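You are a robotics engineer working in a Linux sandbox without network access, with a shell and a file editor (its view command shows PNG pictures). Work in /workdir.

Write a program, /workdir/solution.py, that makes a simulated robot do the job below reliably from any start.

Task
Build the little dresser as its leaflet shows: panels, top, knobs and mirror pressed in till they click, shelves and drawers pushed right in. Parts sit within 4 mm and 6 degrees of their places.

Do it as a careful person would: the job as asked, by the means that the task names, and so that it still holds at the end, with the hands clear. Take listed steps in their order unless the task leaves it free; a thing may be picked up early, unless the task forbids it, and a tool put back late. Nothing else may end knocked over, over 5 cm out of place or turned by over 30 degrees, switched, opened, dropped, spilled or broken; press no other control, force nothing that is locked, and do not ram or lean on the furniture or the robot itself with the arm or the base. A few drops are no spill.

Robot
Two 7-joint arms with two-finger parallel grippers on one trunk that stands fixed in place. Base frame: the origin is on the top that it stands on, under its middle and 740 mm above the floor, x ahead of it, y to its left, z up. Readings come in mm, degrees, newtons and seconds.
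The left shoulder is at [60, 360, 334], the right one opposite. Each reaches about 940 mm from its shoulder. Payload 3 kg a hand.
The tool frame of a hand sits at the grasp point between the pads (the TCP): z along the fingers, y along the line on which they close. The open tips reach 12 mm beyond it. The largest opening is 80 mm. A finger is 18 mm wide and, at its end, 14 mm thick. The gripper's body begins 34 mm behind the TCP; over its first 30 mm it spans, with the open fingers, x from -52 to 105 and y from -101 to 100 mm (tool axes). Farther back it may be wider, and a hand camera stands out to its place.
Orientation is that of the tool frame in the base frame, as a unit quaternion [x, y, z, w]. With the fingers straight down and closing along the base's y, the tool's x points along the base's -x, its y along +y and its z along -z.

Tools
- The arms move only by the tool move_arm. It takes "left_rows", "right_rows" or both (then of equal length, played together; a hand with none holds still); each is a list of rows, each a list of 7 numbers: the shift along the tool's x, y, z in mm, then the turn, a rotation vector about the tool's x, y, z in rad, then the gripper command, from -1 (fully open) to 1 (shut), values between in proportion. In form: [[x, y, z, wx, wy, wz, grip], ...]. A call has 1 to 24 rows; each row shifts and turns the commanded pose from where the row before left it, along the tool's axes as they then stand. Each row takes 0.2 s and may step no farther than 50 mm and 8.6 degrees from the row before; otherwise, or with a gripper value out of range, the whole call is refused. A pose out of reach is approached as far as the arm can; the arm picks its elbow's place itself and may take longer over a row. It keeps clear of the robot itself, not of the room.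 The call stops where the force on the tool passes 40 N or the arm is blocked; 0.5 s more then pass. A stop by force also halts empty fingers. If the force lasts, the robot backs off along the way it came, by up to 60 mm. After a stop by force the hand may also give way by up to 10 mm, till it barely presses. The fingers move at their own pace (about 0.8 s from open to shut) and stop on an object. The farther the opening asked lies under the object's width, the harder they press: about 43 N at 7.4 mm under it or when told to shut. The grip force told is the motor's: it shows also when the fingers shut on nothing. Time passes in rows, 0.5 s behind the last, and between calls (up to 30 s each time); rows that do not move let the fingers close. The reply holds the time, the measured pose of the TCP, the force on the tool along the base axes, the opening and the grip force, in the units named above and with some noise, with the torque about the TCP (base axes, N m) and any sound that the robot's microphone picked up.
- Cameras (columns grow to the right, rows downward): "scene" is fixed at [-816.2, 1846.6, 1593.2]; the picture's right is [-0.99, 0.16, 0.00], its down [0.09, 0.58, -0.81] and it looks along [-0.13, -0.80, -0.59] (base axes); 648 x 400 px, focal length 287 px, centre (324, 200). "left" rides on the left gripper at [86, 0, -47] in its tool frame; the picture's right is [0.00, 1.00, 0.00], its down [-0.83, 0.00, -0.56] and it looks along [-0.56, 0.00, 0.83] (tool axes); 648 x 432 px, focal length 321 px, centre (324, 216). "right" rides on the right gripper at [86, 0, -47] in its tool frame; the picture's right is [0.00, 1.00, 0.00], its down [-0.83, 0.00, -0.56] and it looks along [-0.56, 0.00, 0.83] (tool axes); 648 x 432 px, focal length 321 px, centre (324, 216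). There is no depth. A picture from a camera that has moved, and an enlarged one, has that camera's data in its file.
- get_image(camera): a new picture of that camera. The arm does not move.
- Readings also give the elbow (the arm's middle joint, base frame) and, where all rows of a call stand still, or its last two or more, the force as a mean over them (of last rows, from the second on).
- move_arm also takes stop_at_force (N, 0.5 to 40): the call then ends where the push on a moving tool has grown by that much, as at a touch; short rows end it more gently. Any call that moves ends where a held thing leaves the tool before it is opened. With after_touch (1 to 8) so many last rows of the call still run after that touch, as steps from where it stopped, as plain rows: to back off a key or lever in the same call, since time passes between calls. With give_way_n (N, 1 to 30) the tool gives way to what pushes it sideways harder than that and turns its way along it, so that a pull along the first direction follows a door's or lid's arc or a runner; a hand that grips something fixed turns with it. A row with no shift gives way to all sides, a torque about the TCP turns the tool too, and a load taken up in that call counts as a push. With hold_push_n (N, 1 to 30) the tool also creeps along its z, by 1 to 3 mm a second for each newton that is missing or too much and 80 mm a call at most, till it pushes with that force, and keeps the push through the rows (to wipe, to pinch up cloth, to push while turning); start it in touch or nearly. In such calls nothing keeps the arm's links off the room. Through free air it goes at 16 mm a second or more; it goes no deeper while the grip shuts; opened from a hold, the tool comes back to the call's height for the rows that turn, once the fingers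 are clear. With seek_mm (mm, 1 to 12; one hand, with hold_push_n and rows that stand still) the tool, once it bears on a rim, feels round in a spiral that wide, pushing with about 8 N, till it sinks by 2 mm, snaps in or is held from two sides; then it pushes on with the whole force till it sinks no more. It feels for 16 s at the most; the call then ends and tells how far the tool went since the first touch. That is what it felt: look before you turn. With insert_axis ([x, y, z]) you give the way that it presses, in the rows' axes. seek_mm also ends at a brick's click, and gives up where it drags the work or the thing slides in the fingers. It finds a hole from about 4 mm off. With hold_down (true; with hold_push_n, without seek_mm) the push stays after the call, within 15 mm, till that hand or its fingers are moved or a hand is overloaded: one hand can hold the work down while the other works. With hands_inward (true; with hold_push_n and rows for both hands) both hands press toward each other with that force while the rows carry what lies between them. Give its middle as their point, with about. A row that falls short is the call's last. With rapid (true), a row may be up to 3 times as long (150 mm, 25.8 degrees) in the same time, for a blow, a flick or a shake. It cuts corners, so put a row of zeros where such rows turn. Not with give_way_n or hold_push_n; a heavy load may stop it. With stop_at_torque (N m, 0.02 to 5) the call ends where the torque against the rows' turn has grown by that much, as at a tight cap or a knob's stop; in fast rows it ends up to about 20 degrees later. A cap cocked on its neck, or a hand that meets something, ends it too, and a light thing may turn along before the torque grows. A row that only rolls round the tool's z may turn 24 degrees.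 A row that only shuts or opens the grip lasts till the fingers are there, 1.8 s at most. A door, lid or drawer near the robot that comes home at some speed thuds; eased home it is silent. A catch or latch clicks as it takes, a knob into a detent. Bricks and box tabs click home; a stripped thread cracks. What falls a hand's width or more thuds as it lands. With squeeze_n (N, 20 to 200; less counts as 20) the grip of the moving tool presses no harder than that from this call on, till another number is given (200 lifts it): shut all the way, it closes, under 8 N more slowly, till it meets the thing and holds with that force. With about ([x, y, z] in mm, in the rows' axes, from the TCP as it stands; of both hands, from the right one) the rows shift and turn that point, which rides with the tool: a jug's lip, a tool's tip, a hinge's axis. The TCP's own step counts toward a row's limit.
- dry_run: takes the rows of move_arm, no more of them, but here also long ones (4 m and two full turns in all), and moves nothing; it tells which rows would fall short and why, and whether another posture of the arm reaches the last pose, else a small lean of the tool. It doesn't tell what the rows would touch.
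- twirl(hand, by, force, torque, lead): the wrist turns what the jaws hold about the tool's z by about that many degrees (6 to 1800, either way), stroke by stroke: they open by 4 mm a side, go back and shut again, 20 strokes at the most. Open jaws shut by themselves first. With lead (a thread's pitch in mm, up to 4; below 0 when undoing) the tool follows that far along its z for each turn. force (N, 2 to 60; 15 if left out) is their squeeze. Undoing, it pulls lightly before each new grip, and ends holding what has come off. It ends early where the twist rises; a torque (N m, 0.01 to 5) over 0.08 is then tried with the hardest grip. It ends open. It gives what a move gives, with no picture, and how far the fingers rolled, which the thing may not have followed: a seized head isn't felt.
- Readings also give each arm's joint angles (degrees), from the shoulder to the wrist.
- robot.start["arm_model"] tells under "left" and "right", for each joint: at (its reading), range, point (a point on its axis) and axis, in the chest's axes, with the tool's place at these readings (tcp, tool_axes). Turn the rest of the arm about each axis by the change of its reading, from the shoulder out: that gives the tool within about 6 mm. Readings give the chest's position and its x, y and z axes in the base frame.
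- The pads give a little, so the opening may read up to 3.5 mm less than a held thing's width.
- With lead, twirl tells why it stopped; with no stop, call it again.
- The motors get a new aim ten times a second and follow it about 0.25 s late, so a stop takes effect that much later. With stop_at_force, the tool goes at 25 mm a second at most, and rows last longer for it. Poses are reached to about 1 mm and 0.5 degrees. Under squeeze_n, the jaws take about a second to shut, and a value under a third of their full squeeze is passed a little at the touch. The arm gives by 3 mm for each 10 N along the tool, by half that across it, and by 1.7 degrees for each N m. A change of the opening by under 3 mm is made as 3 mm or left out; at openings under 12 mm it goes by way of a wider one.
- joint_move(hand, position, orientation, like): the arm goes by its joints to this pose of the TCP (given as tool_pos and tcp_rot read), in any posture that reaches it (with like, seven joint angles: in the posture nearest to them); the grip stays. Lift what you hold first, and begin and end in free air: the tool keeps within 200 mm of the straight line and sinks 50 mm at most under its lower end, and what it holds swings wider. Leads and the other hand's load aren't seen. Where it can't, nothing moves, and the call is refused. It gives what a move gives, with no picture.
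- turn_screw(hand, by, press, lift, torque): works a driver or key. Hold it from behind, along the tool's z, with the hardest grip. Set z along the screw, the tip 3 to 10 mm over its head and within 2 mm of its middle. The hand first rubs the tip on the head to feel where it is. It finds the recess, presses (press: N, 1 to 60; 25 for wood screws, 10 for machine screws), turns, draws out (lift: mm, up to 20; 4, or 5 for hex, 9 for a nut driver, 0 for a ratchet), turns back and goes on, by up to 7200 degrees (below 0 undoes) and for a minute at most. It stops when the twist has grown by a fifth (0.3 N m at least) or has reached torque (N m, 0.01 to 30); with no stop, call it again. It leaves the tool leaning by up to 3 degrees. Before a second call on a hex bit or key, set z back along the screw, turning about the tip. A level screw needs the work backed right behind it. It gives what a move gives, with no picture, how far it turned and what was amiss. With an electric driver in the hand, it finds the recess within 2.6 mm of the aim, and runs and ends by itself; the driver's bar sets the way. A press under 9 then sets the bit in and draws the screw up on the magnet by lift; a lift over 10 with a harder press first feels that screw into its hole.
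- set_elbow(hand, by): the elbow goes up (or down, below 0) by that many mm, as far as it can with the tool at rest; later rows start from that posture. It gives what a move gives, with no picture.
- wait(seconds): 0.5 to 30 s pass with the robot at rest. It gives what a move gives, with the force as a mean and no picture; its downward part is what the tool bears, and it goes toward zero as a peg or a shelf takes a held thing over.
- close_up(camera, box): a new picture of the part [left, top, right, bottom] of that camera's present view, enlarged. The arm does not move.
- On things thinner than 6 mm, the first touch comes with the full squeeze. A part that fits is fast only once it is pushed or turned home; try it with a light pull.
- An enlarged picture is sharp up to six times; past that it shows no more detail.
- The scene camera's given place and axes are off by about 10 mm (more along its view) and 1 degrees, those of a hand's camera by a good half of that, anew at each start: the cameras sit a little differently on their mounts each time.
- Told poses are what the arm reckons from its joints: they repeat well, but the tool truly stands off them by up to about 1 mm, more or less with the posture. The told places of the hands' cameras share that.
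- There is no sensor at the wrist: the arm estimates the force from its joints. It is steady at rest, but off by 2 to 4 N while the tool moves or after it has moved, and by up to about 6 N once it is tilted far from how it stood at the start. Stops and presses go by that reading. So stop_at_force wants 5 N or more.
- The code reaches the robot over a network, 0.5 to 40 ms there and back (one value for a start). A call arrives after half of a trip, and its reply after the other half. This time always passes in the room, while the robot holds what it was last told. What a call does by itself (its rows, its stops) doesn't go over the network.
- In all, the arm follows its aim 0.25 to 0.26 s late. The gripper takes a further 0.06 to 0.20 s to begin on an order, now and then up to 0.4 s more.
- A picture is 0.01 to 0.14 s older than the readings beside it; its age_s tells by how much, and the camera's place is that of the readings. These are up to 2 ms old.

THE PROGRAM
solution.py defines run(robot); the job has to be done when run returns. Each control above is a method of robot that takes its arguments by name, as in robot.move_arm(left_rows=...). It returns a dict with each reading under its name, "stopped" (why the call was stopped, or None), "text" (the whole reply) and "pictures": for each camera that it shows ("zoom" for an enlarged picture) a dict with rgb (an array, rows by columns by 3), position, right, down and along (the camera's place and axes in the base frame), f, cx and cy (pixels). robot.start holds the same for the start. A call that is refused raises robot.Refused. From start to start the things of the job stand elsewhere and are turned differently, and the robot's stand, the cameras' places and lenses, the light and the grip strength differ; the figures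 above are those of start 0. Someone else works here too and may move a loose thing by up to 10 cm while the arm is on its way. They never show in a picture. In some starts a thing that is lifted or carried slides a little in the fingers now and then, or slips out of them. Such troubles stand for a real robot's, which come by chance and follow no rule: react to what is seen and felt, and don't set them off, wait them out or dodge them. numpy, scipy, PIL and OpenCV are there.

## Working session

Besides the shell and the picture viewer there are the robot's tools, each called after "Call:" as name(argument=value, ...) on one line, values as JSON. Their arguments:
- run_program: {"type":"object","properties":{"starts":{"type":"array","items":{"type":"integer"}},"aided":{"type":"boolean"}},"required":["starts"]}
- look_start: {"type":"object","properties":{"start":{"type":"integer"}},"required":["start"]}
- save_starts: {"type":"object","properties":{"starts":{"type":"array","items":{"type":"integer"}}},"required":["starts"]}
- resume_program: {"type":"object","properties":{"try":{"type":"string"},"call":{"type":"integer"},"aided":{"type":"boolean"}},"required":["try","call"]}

Start 0 reads:
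clock: 0.0
left_tool_pos: [457.7, 322.7, 306.6]
left_tcp_rot: [-0.001, 1.0, 0.0, 0.0]
left_ft_force: [0.0, 0.0, 0.0]
left_moment: [0.0, 0.0, 0.0]
left_grip_width: 80.0
left_grip_force: 0.0
left_joint angles: [3.8, -24.2, 1.5, 147.6, 0.8, 56.6, 4.8]
left_elbow: [5.0, 360.9, 656.0]
right_tool_pos: [678.8, -143.2, 273.0]
right_tcp_rot: [0.0, 1.0, 0.0, 0.001]
right_ft_force: [0.0, 0.0, 0.0]
right_moment: [0.0, 0.0, 0.0]
right_grip_width: 80.0
right_grip_force: 0.2
right_joint angles: [15.1, 21.6, 4.8, 98.1, -2.1, 60.3, 20.6]
right_elbow: [243.9, -303.2, 598.0]
chest position: [0.0, 0.0, 334.0]
chest axes: [[1.0, 0.0004, 0.0], [-0.0004, 1.0, 0.0], [0.0, 0.0, 1.0]]
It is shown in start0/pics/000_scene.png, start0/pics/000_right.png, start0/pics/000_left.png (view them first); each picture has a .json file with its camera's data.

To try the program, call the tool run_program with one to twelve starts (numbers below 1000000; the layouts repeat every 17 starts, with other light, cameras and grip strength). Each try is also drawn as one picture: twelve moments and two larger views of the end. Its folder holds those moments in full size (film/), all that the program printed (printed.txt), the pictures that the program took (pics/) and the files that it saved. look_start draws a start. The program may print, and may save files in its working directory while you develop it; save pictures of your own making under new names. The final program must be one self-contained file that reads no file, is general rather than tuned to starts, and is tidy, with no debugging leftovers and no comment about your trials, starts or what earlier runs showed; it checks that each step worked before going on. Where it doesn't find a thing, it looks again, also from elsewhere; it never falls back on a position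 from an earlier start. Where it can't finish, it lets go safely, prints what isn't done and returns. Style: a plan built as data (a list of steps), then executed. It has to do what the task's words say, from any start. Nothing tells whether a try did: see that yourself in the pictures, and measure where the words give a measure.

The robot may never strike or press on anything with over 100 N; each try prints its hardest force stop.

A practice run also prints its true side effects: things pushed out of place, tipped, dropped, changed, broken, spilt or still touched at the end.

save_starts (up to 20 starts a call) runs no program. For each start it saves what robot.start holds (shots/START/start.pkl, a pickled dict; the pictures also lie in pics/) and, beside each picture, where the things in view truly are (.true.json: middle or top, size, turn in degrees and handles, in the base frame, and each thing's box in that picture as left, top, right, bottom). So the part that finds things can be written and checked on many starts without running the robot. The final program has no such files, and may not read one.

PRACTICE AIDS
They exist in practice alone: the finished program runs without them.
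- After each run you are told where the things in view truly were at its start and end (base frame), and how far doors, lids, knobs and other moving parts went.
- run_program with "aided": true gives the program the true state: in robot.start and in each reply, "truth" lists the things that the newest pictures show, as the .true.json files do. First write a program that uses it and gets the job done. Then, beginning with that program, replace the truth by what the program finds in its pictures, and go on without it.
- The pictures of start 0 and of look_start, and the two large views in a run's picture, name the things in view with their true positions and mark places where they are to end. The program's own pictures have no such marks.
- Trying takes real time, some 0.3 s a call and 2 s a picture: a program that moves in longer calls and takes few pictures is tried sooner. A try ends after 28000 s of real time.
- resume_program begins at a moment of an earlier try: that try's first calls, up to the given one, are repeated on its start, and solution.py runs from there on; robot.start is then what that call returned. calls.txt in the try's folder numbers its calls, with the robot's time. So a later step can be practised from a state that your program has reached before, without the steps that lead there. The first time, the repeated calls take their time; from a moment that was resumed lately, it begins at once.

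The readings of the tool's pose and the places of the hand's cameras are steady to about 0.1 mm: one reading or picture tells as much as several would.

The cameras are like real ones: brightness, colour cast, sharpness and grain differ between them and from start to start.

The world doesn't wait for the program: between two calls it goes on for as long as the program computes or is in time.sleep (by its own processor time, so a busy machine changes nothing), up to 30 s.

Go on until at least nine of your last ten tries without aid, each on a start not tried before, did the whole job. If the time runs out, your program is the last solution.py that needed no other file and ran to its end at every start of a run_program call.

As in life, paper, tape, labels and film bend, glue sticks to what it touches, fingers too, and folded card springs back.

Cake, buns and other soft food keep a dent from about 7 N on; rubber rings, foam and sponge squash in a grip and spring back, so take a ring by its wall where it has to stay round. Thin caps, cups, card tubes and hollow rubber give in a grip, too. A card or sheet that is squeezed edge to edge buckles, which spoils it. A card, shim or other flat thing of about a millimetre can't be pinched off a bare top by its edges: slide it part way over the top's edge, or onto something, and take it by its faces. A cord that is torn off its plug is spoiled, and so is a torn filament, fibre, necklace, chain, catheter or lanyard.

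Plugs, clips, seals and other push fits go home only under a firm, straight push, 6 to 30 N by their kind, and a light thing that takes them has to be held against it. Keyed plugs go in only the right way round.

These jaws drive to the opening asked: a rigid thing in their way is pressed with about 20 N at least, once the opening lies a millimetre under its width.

```bash
cd /workdir; ls -laR . | head -50; cat start0/pics/*.json; nproc; free -g; python3 -c "import cv2, scipy, numpy; print(cv2.__version__, scipy.__version__, numpy.__version__)"; python3 --version
```

```text
.:
total 16
drwxr-xr-x  4 agent agent 4096 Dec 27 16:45 .
drwxr-xr-x 22 root  root  4096 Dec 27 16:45 ..
drwxr-xr-x  2 agent agent 4096 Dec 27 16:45 pics
drwxr-xr-x  3 agent agent 4096 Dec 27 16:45 start0

./pics:
total 8
drwxr-xr-x 2 agent agent 4096 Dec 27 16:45 .
drwxr-xr-x 4 agent agent 4096 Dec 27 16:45 ..

./start0:
total 12
drwxr-xr-x 3 agent agent 4096 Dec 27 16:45 .
drwxr-xr-x 4 agent agent 4096 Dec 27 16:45 ..
drwxr-xr-x 2 agent agent 4096 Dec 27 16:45 pics

./start0/pics:
total 1164
drwxr-xr-x 2 agent agent   4096 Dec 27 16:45 .
drwxr-xr-x 3 agent agent   4096 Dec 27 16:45 ..
-rw-r--r-- 1 agent agent    193 Jan  1  1970 000_left.json
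-rw-r--r-- 1 agent agent 319403 Jan  1  1970 000_left.png
-rw-r--r-- 1 agent agent    192 Jan  1  1970 000_right.json
-rw-r--r-- 1 agent agent 416683 Jan  1  1970 000_right.png
-rw-r--r-- 1 agent agent    197 Jan  1  1970 000_scene.json
-rw-r--r-- 1 agent agent 431018 Jan  1  1970 000_scene.png
{"position": [372.0, 322.6, 353.6], "right": [0.0002, 1.0, -0.0008], "down": [0.8265, 0.0002, 0.5629], "along": [0.5629, -0.0008, -0.8265], "f": 320.9, "cx": 324.0, "cy": 216.0, "age_s": 0.076}{"position": [592.7, -141.7, 320.8], "right": [0.002, 1.0, -0.0006], "down": [0.8257, -0.0012, 0.564], "along": [0.564, -0.0017, -0.8257], "f": 320.9, "cx": 324.0, "cy": 216.0, "age_s": 0.079}{"position": [-816.2, 1846.6, 1593.2], "right": [-0.9876, 0.1569, 0.0], "down": [0.0922, 0.5803, -0.8092], "along": [-0.127, -0.7991, -0.5876], "f": 286.8, "cx": 324.0, "cy": 200.0, "age_s": 0.067}2
               total        used        free      shared  buff/cache   available
Mem:               3           0           3           0           0           3
Swap:              0           0           0
4.12.0 1.16.1 2.3.5
Python 3.13.15
```

View /workdir/start0/pics/000_scene.png

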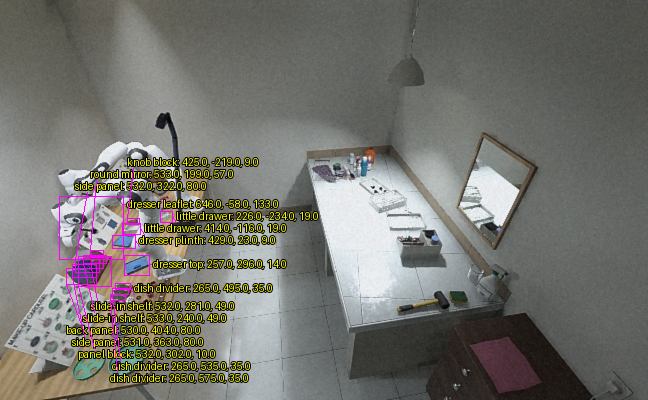

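View /workdir/start0/pics/000_right.png

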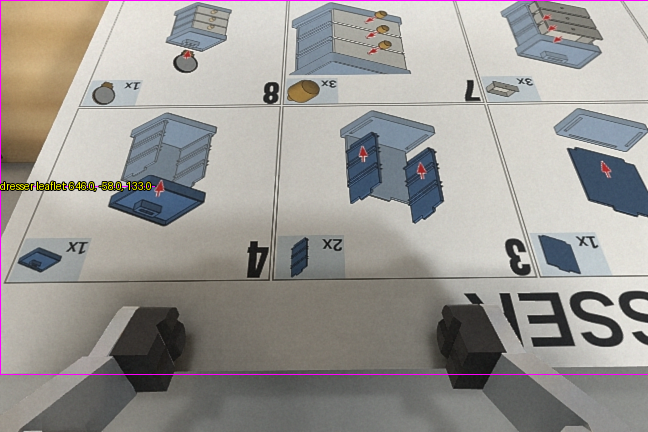

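View /workdir/start0/pics/000_left.png

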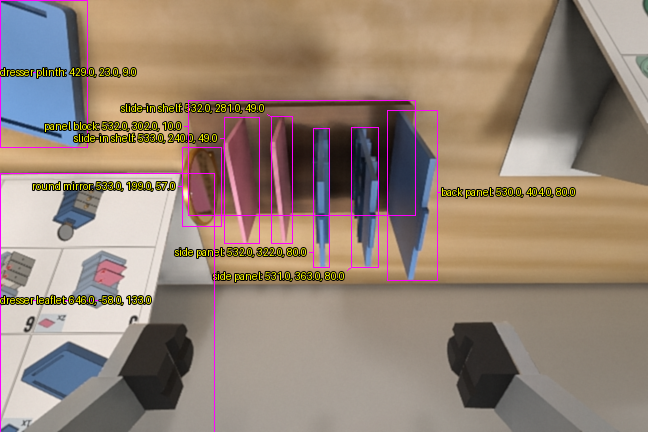

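Call:
save_starts(starts=[0,1,2,3,4,5,6,7,8,9,10,11,12,13,14,15,16])

```text
shots/0: start.pkl, pics/000_scene.true.json, pics/000_right.true.json, pics/000_left.true.json
shots/1: start.pkl, pics/000_scene.true.json, pics/000_right.true.json, pics/000_left.true.json
shots/2: start.pkl, pics/000_scene.true.json, pics/000_right.true.json, pics/000_left.true.json
shots/3: start.pkl, pics/000_scene.true.json, pics/000_right.true.json, pics/000_left.true.json
shots/4: start.pkl, pics/000_scene.true.json, pics/000_right.true.json, pics/000_left.true.json
shots/5: start.pkl, pics/000_scene.true.json, pics/000_right.true.json, pics/000_left.true.json
shots/6: start.pkl, pics/000_scene.true.json, pics/000_right.true.json, pics/000_left.true.json
shots/7: start.pkl, pics/000_scene.true.json, pics/000_right.true.json, pics/000_left.true.json
shots/8: start.pkl, pics/000_scene.true.json, pics/000_right.true.json, pics/000_left.true.json
shots/9: start.pkl, pics/000_scene.true.json, pics/000_right.true.json, pics/000_left.true.json
shots/10: start.pkl, pics/000_scene.true.json, pics/000_right.true.json, pics/000_left.true.json
shots/11: start.pkl, pics/000_scene.true.json, pics/000_right.true.json, pics/000_left.true.json
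shots/12: start.pkl, pics/000_scene.true.json, pics/000_right.true.json, pics/000_left.true.json
shots/13: start.pkl, pics/000_scene.true.json, pics/000_right.true.json, pics/000_left.true.json
shots/14: start.pkl, pics/000_scene.true.json, pics/000_right.true.json, pics/000_left.true.json
shots/15: start.pkl, pics/000_scene.true.json, pics/000_right.true.json, pics/000_left.true.json
shots/16: start.pkl, pics/000_scene.true.json, pics/000_right.true.json, pics/000_left.true.json
```

Call:
look_start(start=1)

```text
clock: 0.0
left_tool_pos: [557.9, 368.4, 327.3]
left_tcp_rot: [0.0, 1.0, 0.0, 0.0]
left_ft_force: [0.0, 0.0, 0.0]
left_moment: [0.0, 0.0, 0.0]
left_grip_width: 80.0
left_grip_force: 0.1
left_joint angles: [-1.3, -8.0, 0.3, 128.6, 0.0, 59.5, -1.0]
left_elbow: [96.9, 360.0, 657.9]
right_tool_pos: [611.2, -173.2, 296.1]
right_tcp_rot: [0.0, 1.0, 0.0, 0.0]
right_ft_force: [0.0, 0.0, 0.0]
right_moment: [0.0, 0.0, 0.0]
right_grip_width: 80.0
right_grip_force: 0.0
right_joint angles: [13.4, 7.8, 5.5, 114.1, -0.9, 58.1, 19.3]
right_elbow: [178.9, -324.0, 635.9]
chest position: [0.1, -0.0, 334.0]
chest axes: [[1.0, 0.0, 0.0], [0.0, 1.0, 0.0], [0.0, 0.0, 1.0]]
pictures: runs/002_start1/pics/000_scene.png, runs/002_start1/pics/000_right.png, runs/002_start1/pics/000_left.png
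```

```bash
cd /workdir; ls -R shots/0; for c in scene left right; do python3 -m json.tool --compact shots/0/pics/000_$c.true.json; echo; done; python3 -c "
import pickle
d=pickle.load(open('shots/0/start.pkl','rb'))
for k,v in d.items():
    if k!='pictures': print(k, v)
print({k:{kk:(vv if kk!='rgb' else vv.shape) for kk,vv in v.items()} for k,v in d['pictures'].items()})
"
```

```text
shots/0:
pics
start.pkl

shots/0/pics:
000_left.json
000_left.png
000_left.true.json
000_right.json
000_right.png
000_right.true.json
000_scene.json
000_scene.png
000_scene.true.json
{"time_s":0.0,"things":[{"name":"dresser plinth","centre":[429.0,23.0,9.0],"size":[136.0,108.0,18.0],"yaw":161.0,"tilt":0,"foot_top_z":[0.0,18.0],"box":[112,235,135,248]},{"name":"slide-in shelf","centre":[532.0,281.0,49.0],"size":[112.0,88.0,4.0],"yaw":1.0,"tilt":90,"foot_top_z":[5.0,93.0],"box":[91,259,103,268]},{"name":"slide-in shelf","centre":[533.0,240.0,49.0],"size":[112.0,88.0,4.0],"yaw":1.0,"tilt":90,"foot_top_z":[5.0,93.0],"box":[83,255,106,263]},{"name":"little drawer","centre":[414.0,-116.0,19.0],"size":[122.0,37.0,89.0],"yaw":-180.0,"tilt":90,"foot_top_z":[0.0,37.0],"box":[122,223,140,234]},{"name":"little drawer","centre":[226.0,-234.0,19.0],"size":[122.0,37.0,89.0],"yaw":-146.0,"tilt":90,"foot_top_z":[0.0,37.0],"box":[160,211,172,222]},{"name":"back panel","centre":[530.0,404.0,80.0],"size":[123.0,5.0,139.0],"yaw":1.0,"tilt":0,"foot_top_z":[10.0,149.0],"box":[66,268,96,284]},{"name":"side panel","centre":[531.0,363.0,80.0],"size":[13.0,88.0,139.0],"yaw":-89.0,"tilt":0,"foot_top_z":[10.0,149.0],"box":[72,264,96,277]},{"name":"side panel","centre":[532.0,322.0,80.0],"size":[13.0,88.0,139.0],"yaw":-89.0,"tilt":0,"foot_top_z":[10.0,149.0],"box":[75,259,99,272]},{"name":"dresser top","centre":[257.0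,296.0,14.0],"size":[136.0,108.0,28.0],"yaw":28.0,"tilt":0,"foot_top_z":[0.0,28.0],"box":[124,255,149,275]},{"name":"round mirror","centre":[533.0,199.0,57.0],"size":[80.0,6.0,99.0],"yaw":1.0,"tilt":0,"foot_top_z":[7.0,106.0],"box":[90,250,103,257]},{"name":"dresser leaflet","centre":[646.0,-58.0,133.0],"size":[420.0,193.0,265.0],"yaw":-90.0,"tilt":0,"foot_top_z":[0.0,265.0],"box":[59,196,123,259]},{"name":"panel block","centre":[532.0,302.0,10.0],"size":[236.0,132.0,19.0],"yaw":-89.0,"tilt":0,"foot_top_z":[0.0,19.0],"box":[78,256,111,286]},{"name":"knob block","centre":[425.0,-219.0,9.0],"size":[40.0,144.0,17.0],"yaw":-72.0,"tilt":0,"foot_top_z":[0.0,17.0],"box":[127,218,139,224]},{"name":"dish divider","centre":[265.0,495.0,35.0],"size":[72.0,4.0,60.0],"yaw":-180.0,"tilt":0,"foot_top_z":[5.0,65.0],"box":[115,283,130,289]},{"name":"dish divider","centre":[265.0,535.0,35.0],"size":[72.0,4.0,60.0],"yaw":-180.0,"tilt":0,"foot_top_z":[5.0,65.0],"box":[112,288,128,294]},{"name":"dish divider","centre":[265.0,575.0,35.0],"size":[72.0,4.0,60.0],"yaw":-180.0,"tilt":0,"foot_top_z":[5.0,65.0],"box":[110,294,125,300]}]}

{"time_s":0.0,"things":[{"name":"dresser plinth","centre":[429.0,23.0,9.0],"size":[136.0,108.0,18.0],"yaw":161.0,"tilt":0,"foot_top_z":[0.0,18.0],"box":[0,0,87,147]},{"name":"slide-in shelf","centre":[532.0,281.0,49.0],"size":[112.0,88.0,4.0],"yaw":1.0,"tilt":90,"foot_top_z":[5.0,93.0],"box":[271,116,292,243]},{"name":"slide-in shelf","centre":[533.0,240.0,49.0],"size":[112.0,88.0,4.0],"yaw":1.0,"tilt":90,"foot_top_z":[5.0,93.0],"box":[224,117,259,243]},{"name":"little drawer","centre":[414.0,-116.0,19.0],"size":[122.0,37.0,89.0],"yaw":-180.0,"tilt":90,"foot_top_z":[0.0,37.0]},{"name":"little drawer","centre":[226.0,-234.0,19.0],"size":[122.0,37.0,89.0],"yaw":-146.0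,"tilt":90,"foot_top_z":[0.0,37.0]},{"name":"back panel","centre":[530.0,404.0,80.0],"size":[123.0,5.0,139.0],"yaw":1.0,"tilt":0,"foot_top_z":[10.0,149.0],"box":[387,110,437,280]},{"name":"side panel","centre":[531.0,363.0,80.0],"size":[13.0,88.0,139.0],"yaw":-89.0,"tilt":0,"foot_top_z":[10.0,149.0],"box":[351,127,378,267]},{"name":"side panel","centre":[532.0,322.0,80.0],"size":[13.0,88.0,139.0],"yaw":-89.0,"tilt":0,"foot_top_z":[10.0,149.0],"box":[313,128,329,267]},{"name":"dresser top","centre":[257.0,296.0,14.0],"size":[136.0,108.0,28.0],"yaw":28.0,"tilt":0,"foot_top_z":[0.0,28.0]},{"name":"round mirror","centre":[533.0,199.0,57.0],"size":[80.0,6.0,99.0],"yaw":1.0,"tilt":0,"foot_top_z":[7.0,106.0],"box":[182,147,221,226]},{"name":"dresser leaflet","centre":[646.0,-58.0,133.0],"size":[420.0,193.0,265.0],"yaw":-90.0,"tilt":0,"foot_top_z":[0.0,265.0],"box":[0,173,214,432]},{"name":"panel block","centre":[532.0,302.0,10.0],"size":[236.0,132.0,19.0],"yaw":-89.0,"tilt":0,"foot_top_z":[0.0,19.0],"box":[188,100,415,215]},{"name":"knob block","centre":[425.0,-219.0,9.0],"size":[40.0,144.0,17.0],"yaw":-72.0,"tilt":0,"foot_top_z":[0.0,17.0]},{"name":"dish divider","centre":[265.0,495.0,35.0],"size":[72.0,4.0,60.0],"yaw":-180.0,"tilt":0,"foot_top_z":[5.0,65.0]},{"name":"dish divider","centre":[265.0,535.0,35.0],"size":[72.0,4.0,60.0],"yaw":-180.0,"tilt":0,"foot_top_z":[5.0,65.0]},{"name":"dish divider","centre":[265.0,575.0,35.0],"size":[72.0,4.0,60.0],"yaw":-180.0,"tilt":0,"foot_top_z":[5.0,65.0]}]}

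{"time_s":0.0,"things":[{"name":"dresser plinth","centre":[429.0,23.0,9.0],"size":[136.0,108.0,18.0],"yaw":161.0,"tilt":0,"foot_top_z":[0.0,18.0]},{"name":"slide-in shelf","centre":[532.0,281.0,49.0],"size":[112.0,88.0,4.0],"yaw":1.0,"tilt":90,"foot_top_z":[5.0,93.0]},{"name":"slide-in shelf","centre":[533.0,240.0,49.0],"size":[112.0,88.0,4.0],"yaw":1.0,"tilt":90,"foot_top_z":[5.0,93.0]},{"name":"little drawer","centre":[414.0,-116.0,19.0],"size":[122.0,37.0,89.0],"yaw":-180.0,"tilt":90,"foot_top_z":[0.0,37.0]},{"name":"little drawer","centre":[226.0,-234.0,19.0],"size":[122.0,37.0,89.0],"yaw":-146.0,"tilt":90,"foot_top_z":[0.0,37.0]},{"name":"back panel","centre":[530.0,404.0,80.0],"size":[123.0,5.0,139.0],"yaw":1.0,"tilt":0,"foot_top_z":[10.0,149.0]},{"name":"side panel","centre":[531.0,363.0,80.0],"size":[13.0,88.0,139.0],"yaw":-89.0,"tilt":0,"foot_top_z":[10.0,149.0]},{"name":"side panel","centre":[532.0,322.0,80.0],"size":[13.0,88.0,139.0],"yaw":-89.0,"tilt":0,"foot_top_z":[10.0,149.0]},{"name":"dresser top","centre":[257.0,296.0,14.0],"size":[136.0,108.0,28.0],"yaw":28.0,"tilt":0,"foot_top_z":[0.0,28.0]},{"name":"round mirror","centre":[533.0,199.0,57.0],"size":[80.0,6.0,99.0],"yaw":1.0,"tilt":0,"foot_top_z":[7.0,106.0]},{"name":"dresser leaflet","centre":[646.0,-58.0,133.0],"size":[420.0,193.0,265.0],"yaw":-90.0,"tilt":0,"foot_top_z":[0.0,265.0],"box":[0,0,648,374]},{"name":"panel block","centre":[532.0,302.0,10.0],"size":[236.0,132.0,19.0],"yaw":-89.0,"tilt":0,"foot_top_z":[0.0,19.0]},{"name":"knob block","centre":[425.0,-219.0,9.0],"size":[40.0,144.0,17.0],"yaw":-72.0,"tilt":0,"foot_top_z":[0.0,17.0]},{"name":"dish divider","centre":[265.0,495.0,35.0],"size":[72.0,4.0,60.0],"yaw":-180.0,"tilt":0,"foot_top_z":[5.0,65.0]},{"name":"dish divider","centre":[265.0,535.0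,35.0],"size":[72.0,4.0,60.0],"yaw":-180.0,"tilt":0,"foot_top_z":[5.0,65.0]},{"name":"dish divider","centre":[265.0,575.0,35.0],"size":[72.0,4.0,60.0],"yaw":-180.0,"tilt":0,"foot_top_z":[5.0,65.0]}]}

stopped None
text clock: 0.0
left_tool_pos: [457.7, 322.7, 306.6]
left_tcp_rot: [-0.001, 1.0, 0.0, 0.0]
left_ft_force: [0.0, 0.0, 0.0]
left_moment: [0.0, 0.0, 0.0]
left_grip_width: 80.0
left_grip_force: 0.0
left_joint angles: [3.8, -24.2, 1.5, 147.6, 0.8, 56.6, 4.8]
left_elbow: [5.0, 360.9, 656.0]
right_tool_pos: [678.8, -143.2, 273.0]
right_tcp_rot: [0.0, 1.0, 0.0, 0.001]
right_ft_force: [0.0, 0.0, 0.0]
right_moment: [0.0, 0.0, 0.0]
right_grip_width: 80.0
right_grip_force: 0.2
right_joint angles: [15.1, 21.6, 4.8, 98.1, -2.1, 60.3, 20.6]
right_elbow: [243.9, -303.2, 598.0]
chest position: [0.0, 0.0, 334.0]
chest axes: [[1.0, 0.0004, 0.0], [-0.0004, 1.0, 0.0], [0.0, 0.0, 1.0]]
clock 0.0
left_tool_pos [457.7, 322.7, 306.6]
left_tcp_rot [-0.001, 1.0, 0.0, 0.0]
left_ft_force [0.0, 0.0, 0.0]
left_moment [0.0, 0.0, 0.0]
left_grip_width 80.0
left_grip_force 0.0
left_joint angles [3.8, -24.2, 1.5, 147.6, 0.8, 56.6, 4.8]
left_elbow [5.0, 360.9, 656.0]
right_tool_pos [678.8, -143.2, 273.0]
right_tcp_rot [0.0, 1.0, 0.0, 0.001]
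right_ft_force [0.0, 0.0, 0.0]
right_moment [0.0, 0.0, 0.0]
right_grip_width 80.0
right_grip_force 0.2
right_joint angles [15.1, 21.6, 4.8, 98.1, -2.1, 60.3, 20.6]
right_elbow [243.9, -303.2, 598.0]
chest position [0.0, 0.0, 334.0]
chest axes [[1.0, 0.0004, 0.0], [-0.0004, 1.0, 0.0], [0.0, 0.0, 1.0]]
arm_model {'left': {'at': [3.82, -24.25, 1.51, 147.62, 0.78, 56.6, 4.83], 'range': [[-164.0, 164.0], [-99.0, 99.0], [-164.0, 164.0], [6.0, 174.0], [-164.0, 164.0], [-33.0, 179.0], [-209.0, 119.0]], 'point': [[60.0, 360.0, 0.0], [60.0, 360.0, 0.0], [-69.5, 368.6, 288.2], [5.4, 361.5, 322.0], [370.1, 329.9, 179.7], [370.1, 329.9, 179.7], [457.8, 322.5, 72.7]], 'axis': [[0.0, 0.0, -1.0], [0.0666, 0.9978, 0.0], [0.4098, -0.0273, -0.9118], [0.0905, 0.9958, 0.0108], [-0.8322, 0.0696, 0.5501], [0.083, 0.9966, -0.0006], [-0.0003, 0.0006, 1.0]], 'slides': [False, False, False, False, False, False, False], 'tcp': [457.9, 322.4, -27.3], 'tool_axes': [[-1.0, -0.0013, -0.0003], [-0.0013, 1.0, -0.0006], [0.0003, -0.0006, -1.0]]}, 'right': {'at': [15.11, 21.56, 4.78, 98.08, -2.09, 60.35, 20.62], 'range': [[-164.0, 164.0], [-99.0, 99.0], [-164.0, 164.0], [6.0, 174.0], [-164.0, 164.0], [-33.0, 179.0], [-209.0, 119.0]], 'point': [[60.0, -360.0, 0.0], [60.0, -360.0, 0.0], [172.1, -329.7, 293.9], [244.1, -303.2, 263.7], [596.0, -174.3, 146.0], [596.0, -174.3, 146.0], [678.6, -143.4, 39.2]], 'axis': [[0.0, 0.0, 1.0], [-0.2607, 0.9654, 0.0], [0.3548, 0.0958, 0.93], [-0.3346, 0.9419, 0.0306], [0.8145, 0.3054, -0.4933], [-0.3516, 0.9361, -0.0011], [0.002, -0.0004, -1.0]], 'slides': [False, False, False, False, False, False, False], 'tcp': [678.8, -143.5, -60.8], 'tool_axes': [[-1.0, 0.0006, -0.002], [0.0006, 1.0, -0.0004], [0.002, -0.0004, -1.0]]}}
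{'scene': {'position': array([-816.2, 1846.6, 1593.2]), 'right': array([-0.9876,  0.1569,  0.    ]), 'down': array([ 0.0922,  0.5803, -0.8092]), 'along': array([-0.127 , -0.7991, -0.5876]), 'f': 286.8, 'cx': 324.0, 'cy': 200.0, 'age_s': 0.067, 'rgb': (400, 648, 3)}, 'right': {'position': array([ 592.7, -141.7,  320.8]), 'right': array([ 2.e-03,  1.e+00, -6.e-04]), 'down': array([ 0.8257, -0.0012,  0.564 ]), 'along': array([ 0.564 , -0.0017, -0.8257]), 'f': 320.9, 'cx': 324.0, 'cy': 216.0, 'age_s': 0.079, 'rgb': (432, 648, 3)}, 'left': {'position': array([372. , 322.6, 353.6]), 'right': array([ 2.e-04,  1.e+00, -8.e-04]), 'down': array([8.265e-01, 2.000e-04, 5.629e-01]), 'along': array([ 5.629e-01, -8.000e-04, -8.265e-01]), 'f': 320.9, 'cx': 324.0, 'cy': 216.0, 'age_s': 0.076, 'rgb': (432, 648, 3)}}
```

View /workdir/runs/002_start1/pics/000_scene.png

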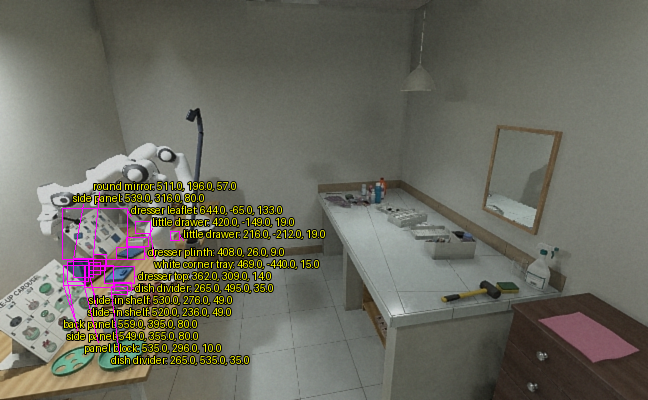

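```bash
cd /workdir; cat > tab.py <<'E'
import json,pickle
for s in range(17):
    d=pickle.load(open(f'shots/{s}/start.pkl','rb'))
    print('==',s,d['left_tool_pos'],d['right_tool_pos'],d['chest position'], d['pictures']['scene']['position'], d['pictures']['left']['f'],d['pictures']['right']['f'])
    t=json.load(open(f'shots/{s}/pics/000_scene.true.json'))
    for o in t['things']:
        if o['name'] in('dish divider','side panel','slide-in shelf'): continue
        print('   ',o['name'],o['centre'],o['size'],o['yaw'],o['tilt'],{k:v for k,v in o.items() if k not in('name','centre','size','yaw','tilt','foot_top_z','box')})
E
python3 tab.py
```

```text
== 0 [457.7, 322.7, 306.6] [678.8, -143.2, 273.0] [0.0, 0.0, 334.0] [-816.2 1846.6 1593.2] 320.9 320.9
    dresser plinth [429.0, 23.0, 9.0] [136.0, 108.0, 18.0] 161.0 0 {}
    little drawer [414.0, -116.0, 19.0] [122.0, 37.0, 89.0] -180.0 90 {}
    little drawer [226.0, -234.0, 19.0] [122.0, 37.0, 89.0] -146.0 90 {}
    back panel [530.0, 404.0, 80.0] [123.0, 5.0, 139.0] 1.0 0 {}
    dresser top [257.0, 296.0, 14.0] [136.0, 108.0, 28.0] 28.0 0 {}
    round mirror [533.0, 199.0, 57.0] [80.0, 6.0, 99.0] 1.0 0 {}
    dresser leaflet [646.0, -58.0, 133.0] [420.0, 193.0, 265.0] -90.0 0 {}
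    panel block [532.0, 302.0, 10.0] [236.0, 132.0, 19.0] -89.0 0 {}
    knob block [425.0, -219.0, 9.0] [40.0, 144.0, 17.0] -72.0 0 {}
== 1 [557.9, 368.4, 327.3] [611.2, -173.2, 296.1] [0.1, -0.0, 334.0] [-564.3 2104.9 1026.9] 320.9 320.9
    dresser plinth [408.0, 26.0, 9.0] [136.0, 108.0, 18.0] -28.0 0 {}
    little drawer [420.0, -149.0, 19.0] [122.0, 37.0, 89.0] 171.0 90 {}
    little drawer [216.0, -212.0, 19.0] [122.0, 37.0, 89.0] 163.0 90 {}
    back panel [559.0, 395.0, 80.0] [123.0, 5.0, 139.0] -13.0 0 {}
    dresser top [362.0, 309.0, 14.0] [136.0, 108.0, 28.0] 87.0 0 {}
    drawer knob [523.0, -260.0, 8.0] [16.0, 16.0, 22.0] 110.0 90 {}
    round mirror [511.0, 196.0, 57.0] [80.0, 6.0, 99.0] -13.0 0 {}
    dresser leaflet [644.0, -65.0, 133.0] [420.0, 193.0, 265.0] -90.0 0 {}
    panel block [535.0, 296.0, 10.0] [236.0, 132.0, 19.0] -103.0 0 {}
    white corner tray [469.0, -440.0, 15.0] [203.0, 148.0, 30.0] -90.0 0 {}
== 2 [540.7, 351.4, 270.3] [633.7, -81.1, 311.3] [0.1, -0.1, 333.9] [-704.6 2373.8 1322.6] 320.9 320.9
    dresser plinth [301.0, 79.0, 9.0] [136.0, 108.0, 18.0] 1.0 0 {}
    little drawer [430.0, -75.0, 19.0] [122.0, 37.0, 89.0] 177.0 90 {}
    little drawer [237.0, -247.0, 19.0] [122.0, 37.0, 89.0] 170.0 90 {}
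    back panel [471.0, 404.0, 80.0] [123.0, 5.0, 139.0] 19.0 0 {}
    dresser top [302.0, 274.0, 14.0] [136.0, 108.0, 28.0] 79.0 0 {}
    round mirror [539.0, 211.0, 57.0] [80.0, 6.0, 99.0] 19.0 0 {}
    dresser leaflet [620.0, -88.0, 133.0] [420.0, 193.0, 265.0] -91.0 0 {}
    panel block [505.0, 308.0, 10.0] [236.0, 132.0, 19.0] -71.0 0 {}
    knob block [422.0, -205.0, 9.0] [40.0, 144.0, 17.0] -83.0 0 {}
== 3 [426.0, 348.6, 342.3] [567.3, -84.4, 241.6] [-0.1, 0.1, 334.0] [-88.4  -0.  881.1] 320.9 320.9
    dresser plinth [233.0, 89.0, 9.0] [136.0, 108.0, 18.0] -98.0 0 {}
    little drawer [200.0, -77.0, 19.0] [122.0, 37.0, 89.0] -175.0 90 {}
    little drawer [442.0, -46.0, 19.0] [122.0, 37.0, 89.0] 166.0 90 {}
    little drawer [210.0, -226.0, 19.0] [122.0, 37.0, 89.0] -152.0 90 {}
    back panel [455.0, 355.0, 80.0] [123.0, 5.0, 139.0] -4.0 0 {}
    dresser top [278.0, 278.0, 14.0] [136.0, 108.0, 28.0] -78.0 0 {}
    round mirror [440.0, 150.0, 57.0] [80.0, 6.0, 99.0] -4.0 0 {}
    dresser leaflet [641.0, -52.0, 133.0] [420.0, 193.0, 265.0] -89.0 0 {}
    knob block [430.0, -230.0, 9.0] [40.0, 144.0, 17.0] -90.0 0 {}
    panel block [447.0, 252.0, 10.0] [236.0, 132.0, 19.0] -94.0 0 {}
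== 4 [470.9, 513.4, 334.7] [477.8, 84.4, 246.8] [-0.0, 0.1, 334.0] [-576.  2439.8 1093.7] 320.9 320.9
    dresser plinth [341.0, 462.0, 9.0] [136.0, 108.0, 18.0] 151.0 0 {}
    little drawer [236.0, 303.0, 19.0] [122.0, 37.0, 89.0] 180.0 90 {}
    little drawer [444.0, 301.0, 19.0] [122.0, 37.0, 89.0] 179.0 90 {}
    little drawer [284.0, 149.0, 19.0] [122.0, 37.0, 89.0] -179.0 90 {}
    back panel [514.0, 793.0, 80.0] [123.0, 5.0, 139.0] -8.0 0 {}
    dresser top [182.0, 661.0, 14.0] [136.0, 108.0, 28.0] -104.0 0 {}
    drawer knob [451.0, 125.0, 8.0] [16.0, 16.0, 22.0] -118.0 90 {}
    drawer knob [512.0, 86.0, 8.0] [16.0, 16.0, 22.0] 35.0 90 {}
    round mirror [486.0, 590.0, 57.0] [80.0, 6.0, 99.0] -8.0 0 {}
    knob block [434.0, 176.0, 9.0] [40.0, 144.0, 17.0] -90.0 0 {}
    white corner tray [469.0, -40.0, 15.0] [203.0, 148.0, 30.0] -90.0 0 {}
    dresser leaflet [627.0, 328.0, 133.0] [420.0, 193.0, 265.0] -88.0 0 {}
== 5 [417.3, 468.9, 349.3] [557.7, 50.3, 348.7] [-0.0, -0.0, 334.1] [-844.2 2153.6 1082.5] 320.9 320.9
    dresser plinth [319.0, 146.0, 9.0] [136.0, 108.0, 18.0] -29.0 0 {}
    little drawer [423.0, 1.0, 19.0] [122.0, 37.0, 89.0] -176.0 90 {}
    little drawer [256.0, -136.0, 19.0] [122.0, 37.0, 89.0] -179.0 90 {}
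    back panel [401.0, 503.0, 80.0] [123.0, 5.0, 139.0] 29.0 0 {}
    dresser top [233.0, 455.0, 14.0] [136.0, 108.0, 28.0] 167.0 0 {}
    drawer knob [480.0, -130.0, 20.0] [16.0, 16.0, 22.0] -90.0 0 {}
    round mirror [499.0, 323.0, 57.0] [80.0, 6.0, 99.0] 29.0 0 {}
    dresser leaflet [622.0, 15.0, 133.0] [420.0, 193.0, 265.0] -88.0 0 {}
    panel block [450.0, 413.0, 10.0] [236.0, 132.0, 19.0] -61.0 0 {}
    knob block [430.0, -130.0, 9.0] [40.0, 144.0, 17.0] -90.0 0 {}
== 6 [408.1, 522.5, 310.5] [582.0, 77.7, 282.8] [-0.0, -0.2, 334.0] [-88.1  13.2 882.5] 320.9 320.9
    dresser plinth [295.0, 139.0, 9.0] [136.0, 108.0, 18.0] -120.0 0 {}
    little drawer [250.0, -19.0, 19.0] [122.0, 37.0, 89.0] 177.0 90 {}
    little drawer [425.0, -14.0, 19.0] [122.0, 37.0, 89.0] -180.0 90 {}
    little drawer [256.0, -163.0, 19.0] [122.0, 37.0, 89.0] 174.0 90 {}
    back panel [497.0, 498.0, 80.0] [123.0, 5.0, 139.0] -1.0 0 {}
    dresser top [265.0, 412.0, 14.0] [136.0, 108.0, 28.0] 26.0 0 {}
    round mirror [494.0, 293.0, 57.0] [80.0, 6.0, 99.0] -1.0 0 {}
    dresser leaflet [626.0, 31.0, 133.0] [420.0, 193.0, 265.0] -90.0 0 {}
    panel block [495.0, 396.0, 10.0] [236.0, 132.0, 19.0] -91.0 0 {}
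== 7 [503.9, 473.7, 295.4] [520.5, -72.1, 343.8] [-0.0, 0.0, 334.0] [-777.3 2374.4 1211.4] 320.9 320.9
    dresser plinth [238.0, 113.0, 9.0] [136.0, 108.0, 18.0] 44.0 0 {}
    little drawer [200.0, -88.0, 19.0] [122.0, 37.0, 89.0] 155.0 90 {}
    little drawer [420.0, -116.0, 19.0] [122.0, 37.0, 89.0] -178.0 90 {}
    little drawer [228.0, -253.0, 19.0] [122.0, 37.0, 89.0] 167.0 90 {}
    back panel [447.0, 360.0, 80.0] [123.0, 5.0, 139.0] -3.0 0 {}
    dresser top [233.0, 328.0, 14.0] [136.0, 108.0, 28.0] -71.0 0 {}
    drawer knob [446.0, -243.0, 20.0] [16.0, 16.0, 22.0] -92.0 0 {}
    drawer knob [477.0, -292.0, 8.0] [16.0, 16.0, 22.0] -1.0 90 {}
    round mirror [438.0, 155.0, 57.0] [80.0, 6.0, 99.0] -3.0 0 {}
    dresser leaflet [646.0, -77.0, 133.0] [420.0, 193.0, 265.0] -91.0 0 {}
    carousel leaflet [459.0, 750.0, 133.0] [420.0, 193.0, 265.0] -90.0 0 {}
== 8 [520.4, 425.1, 274.2] [510.2, -136.2, 317.5] [-0.0, 0.0, 333.8] [-651.9 2121.   752.9] 320.9 320.9
    dresser plinth [373.0, 94.0, 9.0] [136.0, 108.0, 18.0] 28.0 0 {}
    little drawer [436.0, -121.0, 19.0] [122.0, 37.0, 89.0] 177.0 90 {}
    little drawer [229.0, -240.0, 19.0] [122.0, 37.0, 89.0] -157.0 90 {}
    back panel [434.0, 419.0, 80.0] [123.0, 5.0, 139.0] 15.0 0 {}
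    dresser top [262.0, 284.0, 14.0] [136.0, 108.0, 28.0] -21.0 0 {}
    drawer knob [475.0, -296.0, 8.0] [16.0, 16.0, 22.0] 109.0 90 {}
    round mirror [486.0, 221.0, 57.0] [80.0, 6.0, 99.0] 15.0 0 {}
    dresser leaflet [628.0, -66.0, 133.0] [420.0, 193.0, 265.0] -89.0 0 {}
    panel block [460.0, 320.0, 10.0] [236.0, 132.0, 19.0] -75.0 0 {}
    knob block [430.0, -230.0, 9.0] [40.0, 144.0, 17.0] -90.0 0 {}
== 9 [515.8, 440.1, 301.2] [481.5, -58.9, 254.6] [-0.0, -0.1, 333.8] [-8.980e+01  4.000e-01  8.799e+02] 320.9 320.9
    dresser plinth [247.0, 50.0, 9.0] [136.0, 108.0, 18.0] -59.0 0 {}
    little drawer [263.0, -113.0, 19.0] [122.0, 37.0, 89.0] 166.0 90 {}
    little drawer [415.0, -60.0, 19.0] [122.0, 37.0, 89.0] 176.0 90 {}
    little drawer [238.0, -267.0, 19.0] [122.0, 37.0, 89.0] 175.0 90 {}
    back panel [478.0, 393.0, 80.0] [123.0, 5.0, 139.0] 6.0 0 {}
    dresser top [305.0, 320.0, 14.0] [136.0, 108.0, 28.0] -27.0 0 {}
    drawer knob [444.0, -208.0, 8.0] [16.0, 16.0, 22.0] 135.0 90 {}
    drawer knob [481.0, -201.0, 8.0] [16.0, 16.0, 22.0] 120.0 90 {}
    round mirror [498.0, 189.0, 57.0] [80.0, 6.0, 99.0] 6.0 0 {}
    dresser leaflet [627.0, -95.0, 133.0] [420.0, 193.0, 265.0] -88.0 0 {}
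    knob block [427.0, -244.0, 9.0] [40.0, 144.0, 17.0] -88.0 0 {}
    panel block [488.0, 291.0, 10.0] [236.0, 132.0, 19.0] -84.0 0 {}
== 10 [523.3, 420.4, 329.8] [595.2, -168.9, 332.3] [-0.0, -0.1, 334.0] [-473.9 1802.9 1560.9] 320.9 320.9
    dresser plinth [393.0, 31.0, 9.0] [136.0, 108.0, 18.0] -24.0 0 {}
    little drawer [411.0, -113.0, 19.0] [122.0, 37.0, 89.0] -179.0 90 {}
    back panel [506.0, 417.0, 80.0] [123.0, 5.0, 139.0] -6.0 0 {}
    dresser top [305.0, 214.0, 14.0] [136.0, 108.0, 28.0] 17.0 0 {}
    round mirror [484.0, 214.0, 57.0] [80.0, 6.0, 99.0] -6.0 0 {}
    dresser leaflet [623.0, -62.0, 133.0] [420.0, 193.0, 265.0] -92.0 0 {}
    panel block [495.0, 316.0, 10.0] [236.0, 132.0, 19.0] -96.0 0 {}
    knob block [420.0, -212.0, 9.0] [40.0, 144.0, 17.0] -86.0 0 {}
    carousel leaflet [459.0, 750.0, 133.0] [420.0, 193.0, 265.0] -90.0 0 {}
== 11 [428.5, 293.3, 338.8] [637.9, -110.3, 329.2] [-0.0, 0.0, 334.1] [-91.9  13.8 879.4] 320.9 320.9
    dresser plinth [425.0, 92.0, 9.0] [136.0, 108.0, 18.0] 173.0 0 {}
    little drawer [166.0, 7.0, 19.0] [122.0, 37.0, 89.0] -178.0 90 {}
    little drawer [441.0, -81.0, 19.0] [122.0, 37.0, 89.0] 173.0 90 {}
    little drawer [184.0, -165.0, 19.0] [122.0, 37.0, 89.0] -152.0 90 {}
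    back panel [470.0, 414.0, 80.0] [123.0, 5.0, 139.0] 10.0 0 {}
    dresser top [209.0, 195.0, 14.0] [136.0, 108.0, 28.0] -72.0 0 {}
    drawer knob [388.0, -298.0, 8.0] [16.0, 16.0, 22.0] -7.0 90 {}
    drawer knob [423.0, -196.0, 8.0] [16.0, 16.0, 22.0] 106.0 90 {}
    round mirror [506.0, 213.0, 57.0] [80.0, 6.0, 99.0] 10.0 0 {}
    dresser leaflet [644.0, -65.0, 133.0] [420.0, 193.0, 265.0] -90.0 0 {}
    panel block [488.0, 314.0, 10.0] [236.0, 132.0, 19.0] -80.0 0 {}
== 12 [591.5, 338.3, 296.6] [612.5, -151.9, 259.8] [-0.1, -0.2, 333.9] [-88.4  10.8 881.9] 320.9 320.9
    dresser plinth [308.0, 28.0, 9.0] [136.0, 108.0, 18.0] -176.0 0 {}
    little drawer [265.0, -123.0, 19.0] [122.0, 37.0, 89.0] 177.0 90 {}
    little drawer [444.0, -106.0, 19.0] [122.0, 37.0, 89.0] 180.0 90 {}
    little drawer [220.0, -247.0, 19.0] [122.0, 37.0, 89.0] -165.0 90 {}
    back panel [541.0, 400.0, 80.0] [123.0, 5.0, 139.0] 10.0 0 {}
    dresser top [290.0, 281.0, 14.0] [136.0, 108.0, 28.0] 31.0 0 {}
    round mirror [575.0, 198.0, 57.0] [80.0, 6.0, 99.0] 10.0 0 {}
    dresser leaflet [631.0, -103.0, 133.0] [420.0, 193.0, 265.0] -89.0 0 {}
    panel block [558.0, 299.0, 10.0] [236.0, 132.0, 19.0] -80.0 0 {}
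    knob block [424.0, -223.0, 9.0] [40.0, 144.0, 17.0] -87.0 0 {}
    white corner tray [469.0, -440.0, 15.0] [203.0, 148.0, 30.0] -90.0 0 {}
== 13 [529.6, 382.0, 292.0] [506.1, -103.5, 246.0] [-0.2, 0.1, 334.3] [-784.7 2236.  1510. ] 320.9 320.9
    dresser plinth [427.0, 76.0, 9.0] [136.0, 108.0, 18.0] -165.0 0 {}
    little drawer [421.0, -67.0, 19.0] [122.0, 37.0, 89.0] 173.0 90 {}
    little drawer [181.0, -214.0, 19.0] [122.0, 37.0, 89.0] -179.0 90 {}
    back panel [432.0, 399.0, 80.0] [123.0, 5.0, 139.0] -14.0 0 {}
    dresser top [164.0, 99.0, 14.0] [136.0, 108.0, 28.0] 44.0 0 {}
    drawer knob [513.0, -268.0, 8.0] [16.0, 16.0, 22.0] -162.0 90 {}
    round mirror [384.0, 200.0, 57.0] [80.0, 6.0, 99.0] -14.0 0 {}
    dresser leaflet [644.0, -65.0, 133.0] [420.0, 193.0, 265.0] -90.0 0 {}
    knob block [423.0, -221.0, 9.0] [40.0, 144.0, 17.0] -88.0 0 {}
    panel block [408.0, 299.0, 10.0] [236.0, 132.0, 19.0] -104.0 0 {}
== 14 [584.5, 330.3, 241.0] [513.8, -85.6, 333.6] [0.1, -0.1, 334.0] [-891.2 2358.4 1277.6] 320.9 320.9
    dresser plinth [397.0, 52.0, 9.0] [136.0, 108.0, 18.0] 29.0 0 {}
    little drawer [436.0, -129.0, 19.0] [122.0, 37.0, 89.0] -169.0 90 {}
    little drawer [262.0, -182.0, 19.0] [122.0, 37.0, 89.0] 176.0 90 {}
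    back panel [411.0, 387.0, 80.0] [123.0, 5.0, 139.0] 0.0 0 {}
    drawer knob [487.0, -214.0, 8.0] [16.0, 16.0, 22.0] 93.0 90 {}
    drawer knob [522.0, -315.0, 8.0] [16.0, 16.0, 22.0] -98.0 90 {}
    round mirror [413.0, 182.0, 57.0] [80.0, 6.0, 99.0] 0.0 0 {}
    dresser leaflet [640.0, -5.0, 133.0] [420.0, 193.0, 265.0] -89.0 0 {}
    panel block [412.0, 285.0, 10.0] [236.0, 132.0, 19.0] -90.0 0 {}
    knob block [444.0, -241.0, 9.0] [40.0, 144.0, 17.0] -101.0 0 {}
== 15 [456.3, 272.6, 337.7] [537.5, -134.5, 259.6] [-0.1, 0.1, 333.9] [-87.8   9.  882.2] 320.9 320.9
    dresser plinth [283.0, 78.0, 9.0] [136.0, 108.0, 18.0] -69.0 0 {}
    little drawer [190.0, -70.0, 19.0] [122.0, 37.0, 89.0] -176.0 90 {}
    little drawer [383.0, -80.0, 19.0] [122.0, 37.0, 89.0] -171.0 90 {}
    little drawer [240.0, -213.0, 19.0] [122.0, 37.0, 89.0] -173.0 90 {}
    back panel [522.0, 399.0, 80.0] [123.0, 5.0, 139.0] 16.0 0 {}
    dresser top [336.0, 258.0, 14.0] [136.0, 108.0, 28.0] 11.0 0 {}
    drawer knob [457.0, -286.0, 8.0] [16.0, 16.0, 22.0] 29.0 90 {}
    round mirror [577.0, 202.0, 57.0] [80.0, 6.0, 99.0] 16.0 0 {}
    dresser leaflet [624.0, -64.0, 133.0] [420.0, 193.0, 265.0] -89.0 0 {}
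    knob block [420.0, -227.0, 9.0] [40.0, 144.0, 17.0] -94.0 0 {}
    panel block [550.0, 300.0, 10.0] [236.0, 132.0, 19.0] -74.0 0 {}
    white corner tray [469.0, -440.0, 15.0] [203.0, 148.0, 30.0] -90.0 0 {}
== 16 [192.5, 758.5, 258.2] [553.4, 42.4, 260.8] [-0.1, 0.2, 333.7] [-1415.7  2683.7   874.6] 320.9 320.9
    dresser plinth [398.0, 364.0, 9.0] [136.0, 108.0, 18.0] 48.0 0 {}
    little drawer [196.0, 232.0, 19.0] [122.0, 37.0, 89.0] -145.0 90 {}
    little drawer [354.0, 188.0, 19.0] [122.0, 37.0, 89.0] 177.0 90 {}
    back panel [500.0, 700.0, 80.0] [123.0, 5.0, 139.0] 9.0 0 {}
    dresser top [219.0, 574.0, 14.0] [136.0, 108.0, 28.0] -9.0 0 {}
    drawer knob [481.0, 5.0, 8.0] [16.0, 16.0, 22.0] -87.0 90 {}
    round mirror [534.0, 498.0, 57.0] [80.0, 6.0, 99.0] 9.0 0 {}
    brush cup [155.0, 807.0, 23.0] [39.0, 37.0, 45.0] -90.0 0 {}
    brush cup [80.0, 807.0, 23.0] [39.0, 37.0, 45.0] -90.0 0 {}
```

```bash
cd /workdir; cat > mont.py <<'E'
import sys,cv2,numpy as np
def mont(files,out,cols=3,scale=1):
    ims=[cv2.imread(f) if isinstance(f,str) else f for f in files]
    h=max(i.shape[0] for i in ims);w=max(i.shape[1] for i in ims)
    rows=(len(ims)+cols-1)//cols
    M=np.zeros((rows*h,cols*w,3),np.uint8)
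    for k,i in enumerate(ims):
        r,c=divmod(k,cols);M[r*h:r*h+i.shape[0],c*w:c*w+i.shape[1]]=i
    if scale!=1: M=cv2.resize(M,None,fx=scale,fy=scale,interpolation=cv2.INTER_AREA if scale<1 else cv2.INTER_CUBIC)
    cv2.imwrite(out,M)
if __name__=='__main__':
    mont(sys.argv[4:],sys.argv[1],int(sys.argv[2]),float(sys.argv[3]))
E
python3 mont.py pics/m1.png 3 1 shots/{3,6,9}/pics/000_scene.png shots/{3,6,9}/pics/000_left.png shots/{3,6,9}/pics/000_right.png
```

```text
(no output)
```

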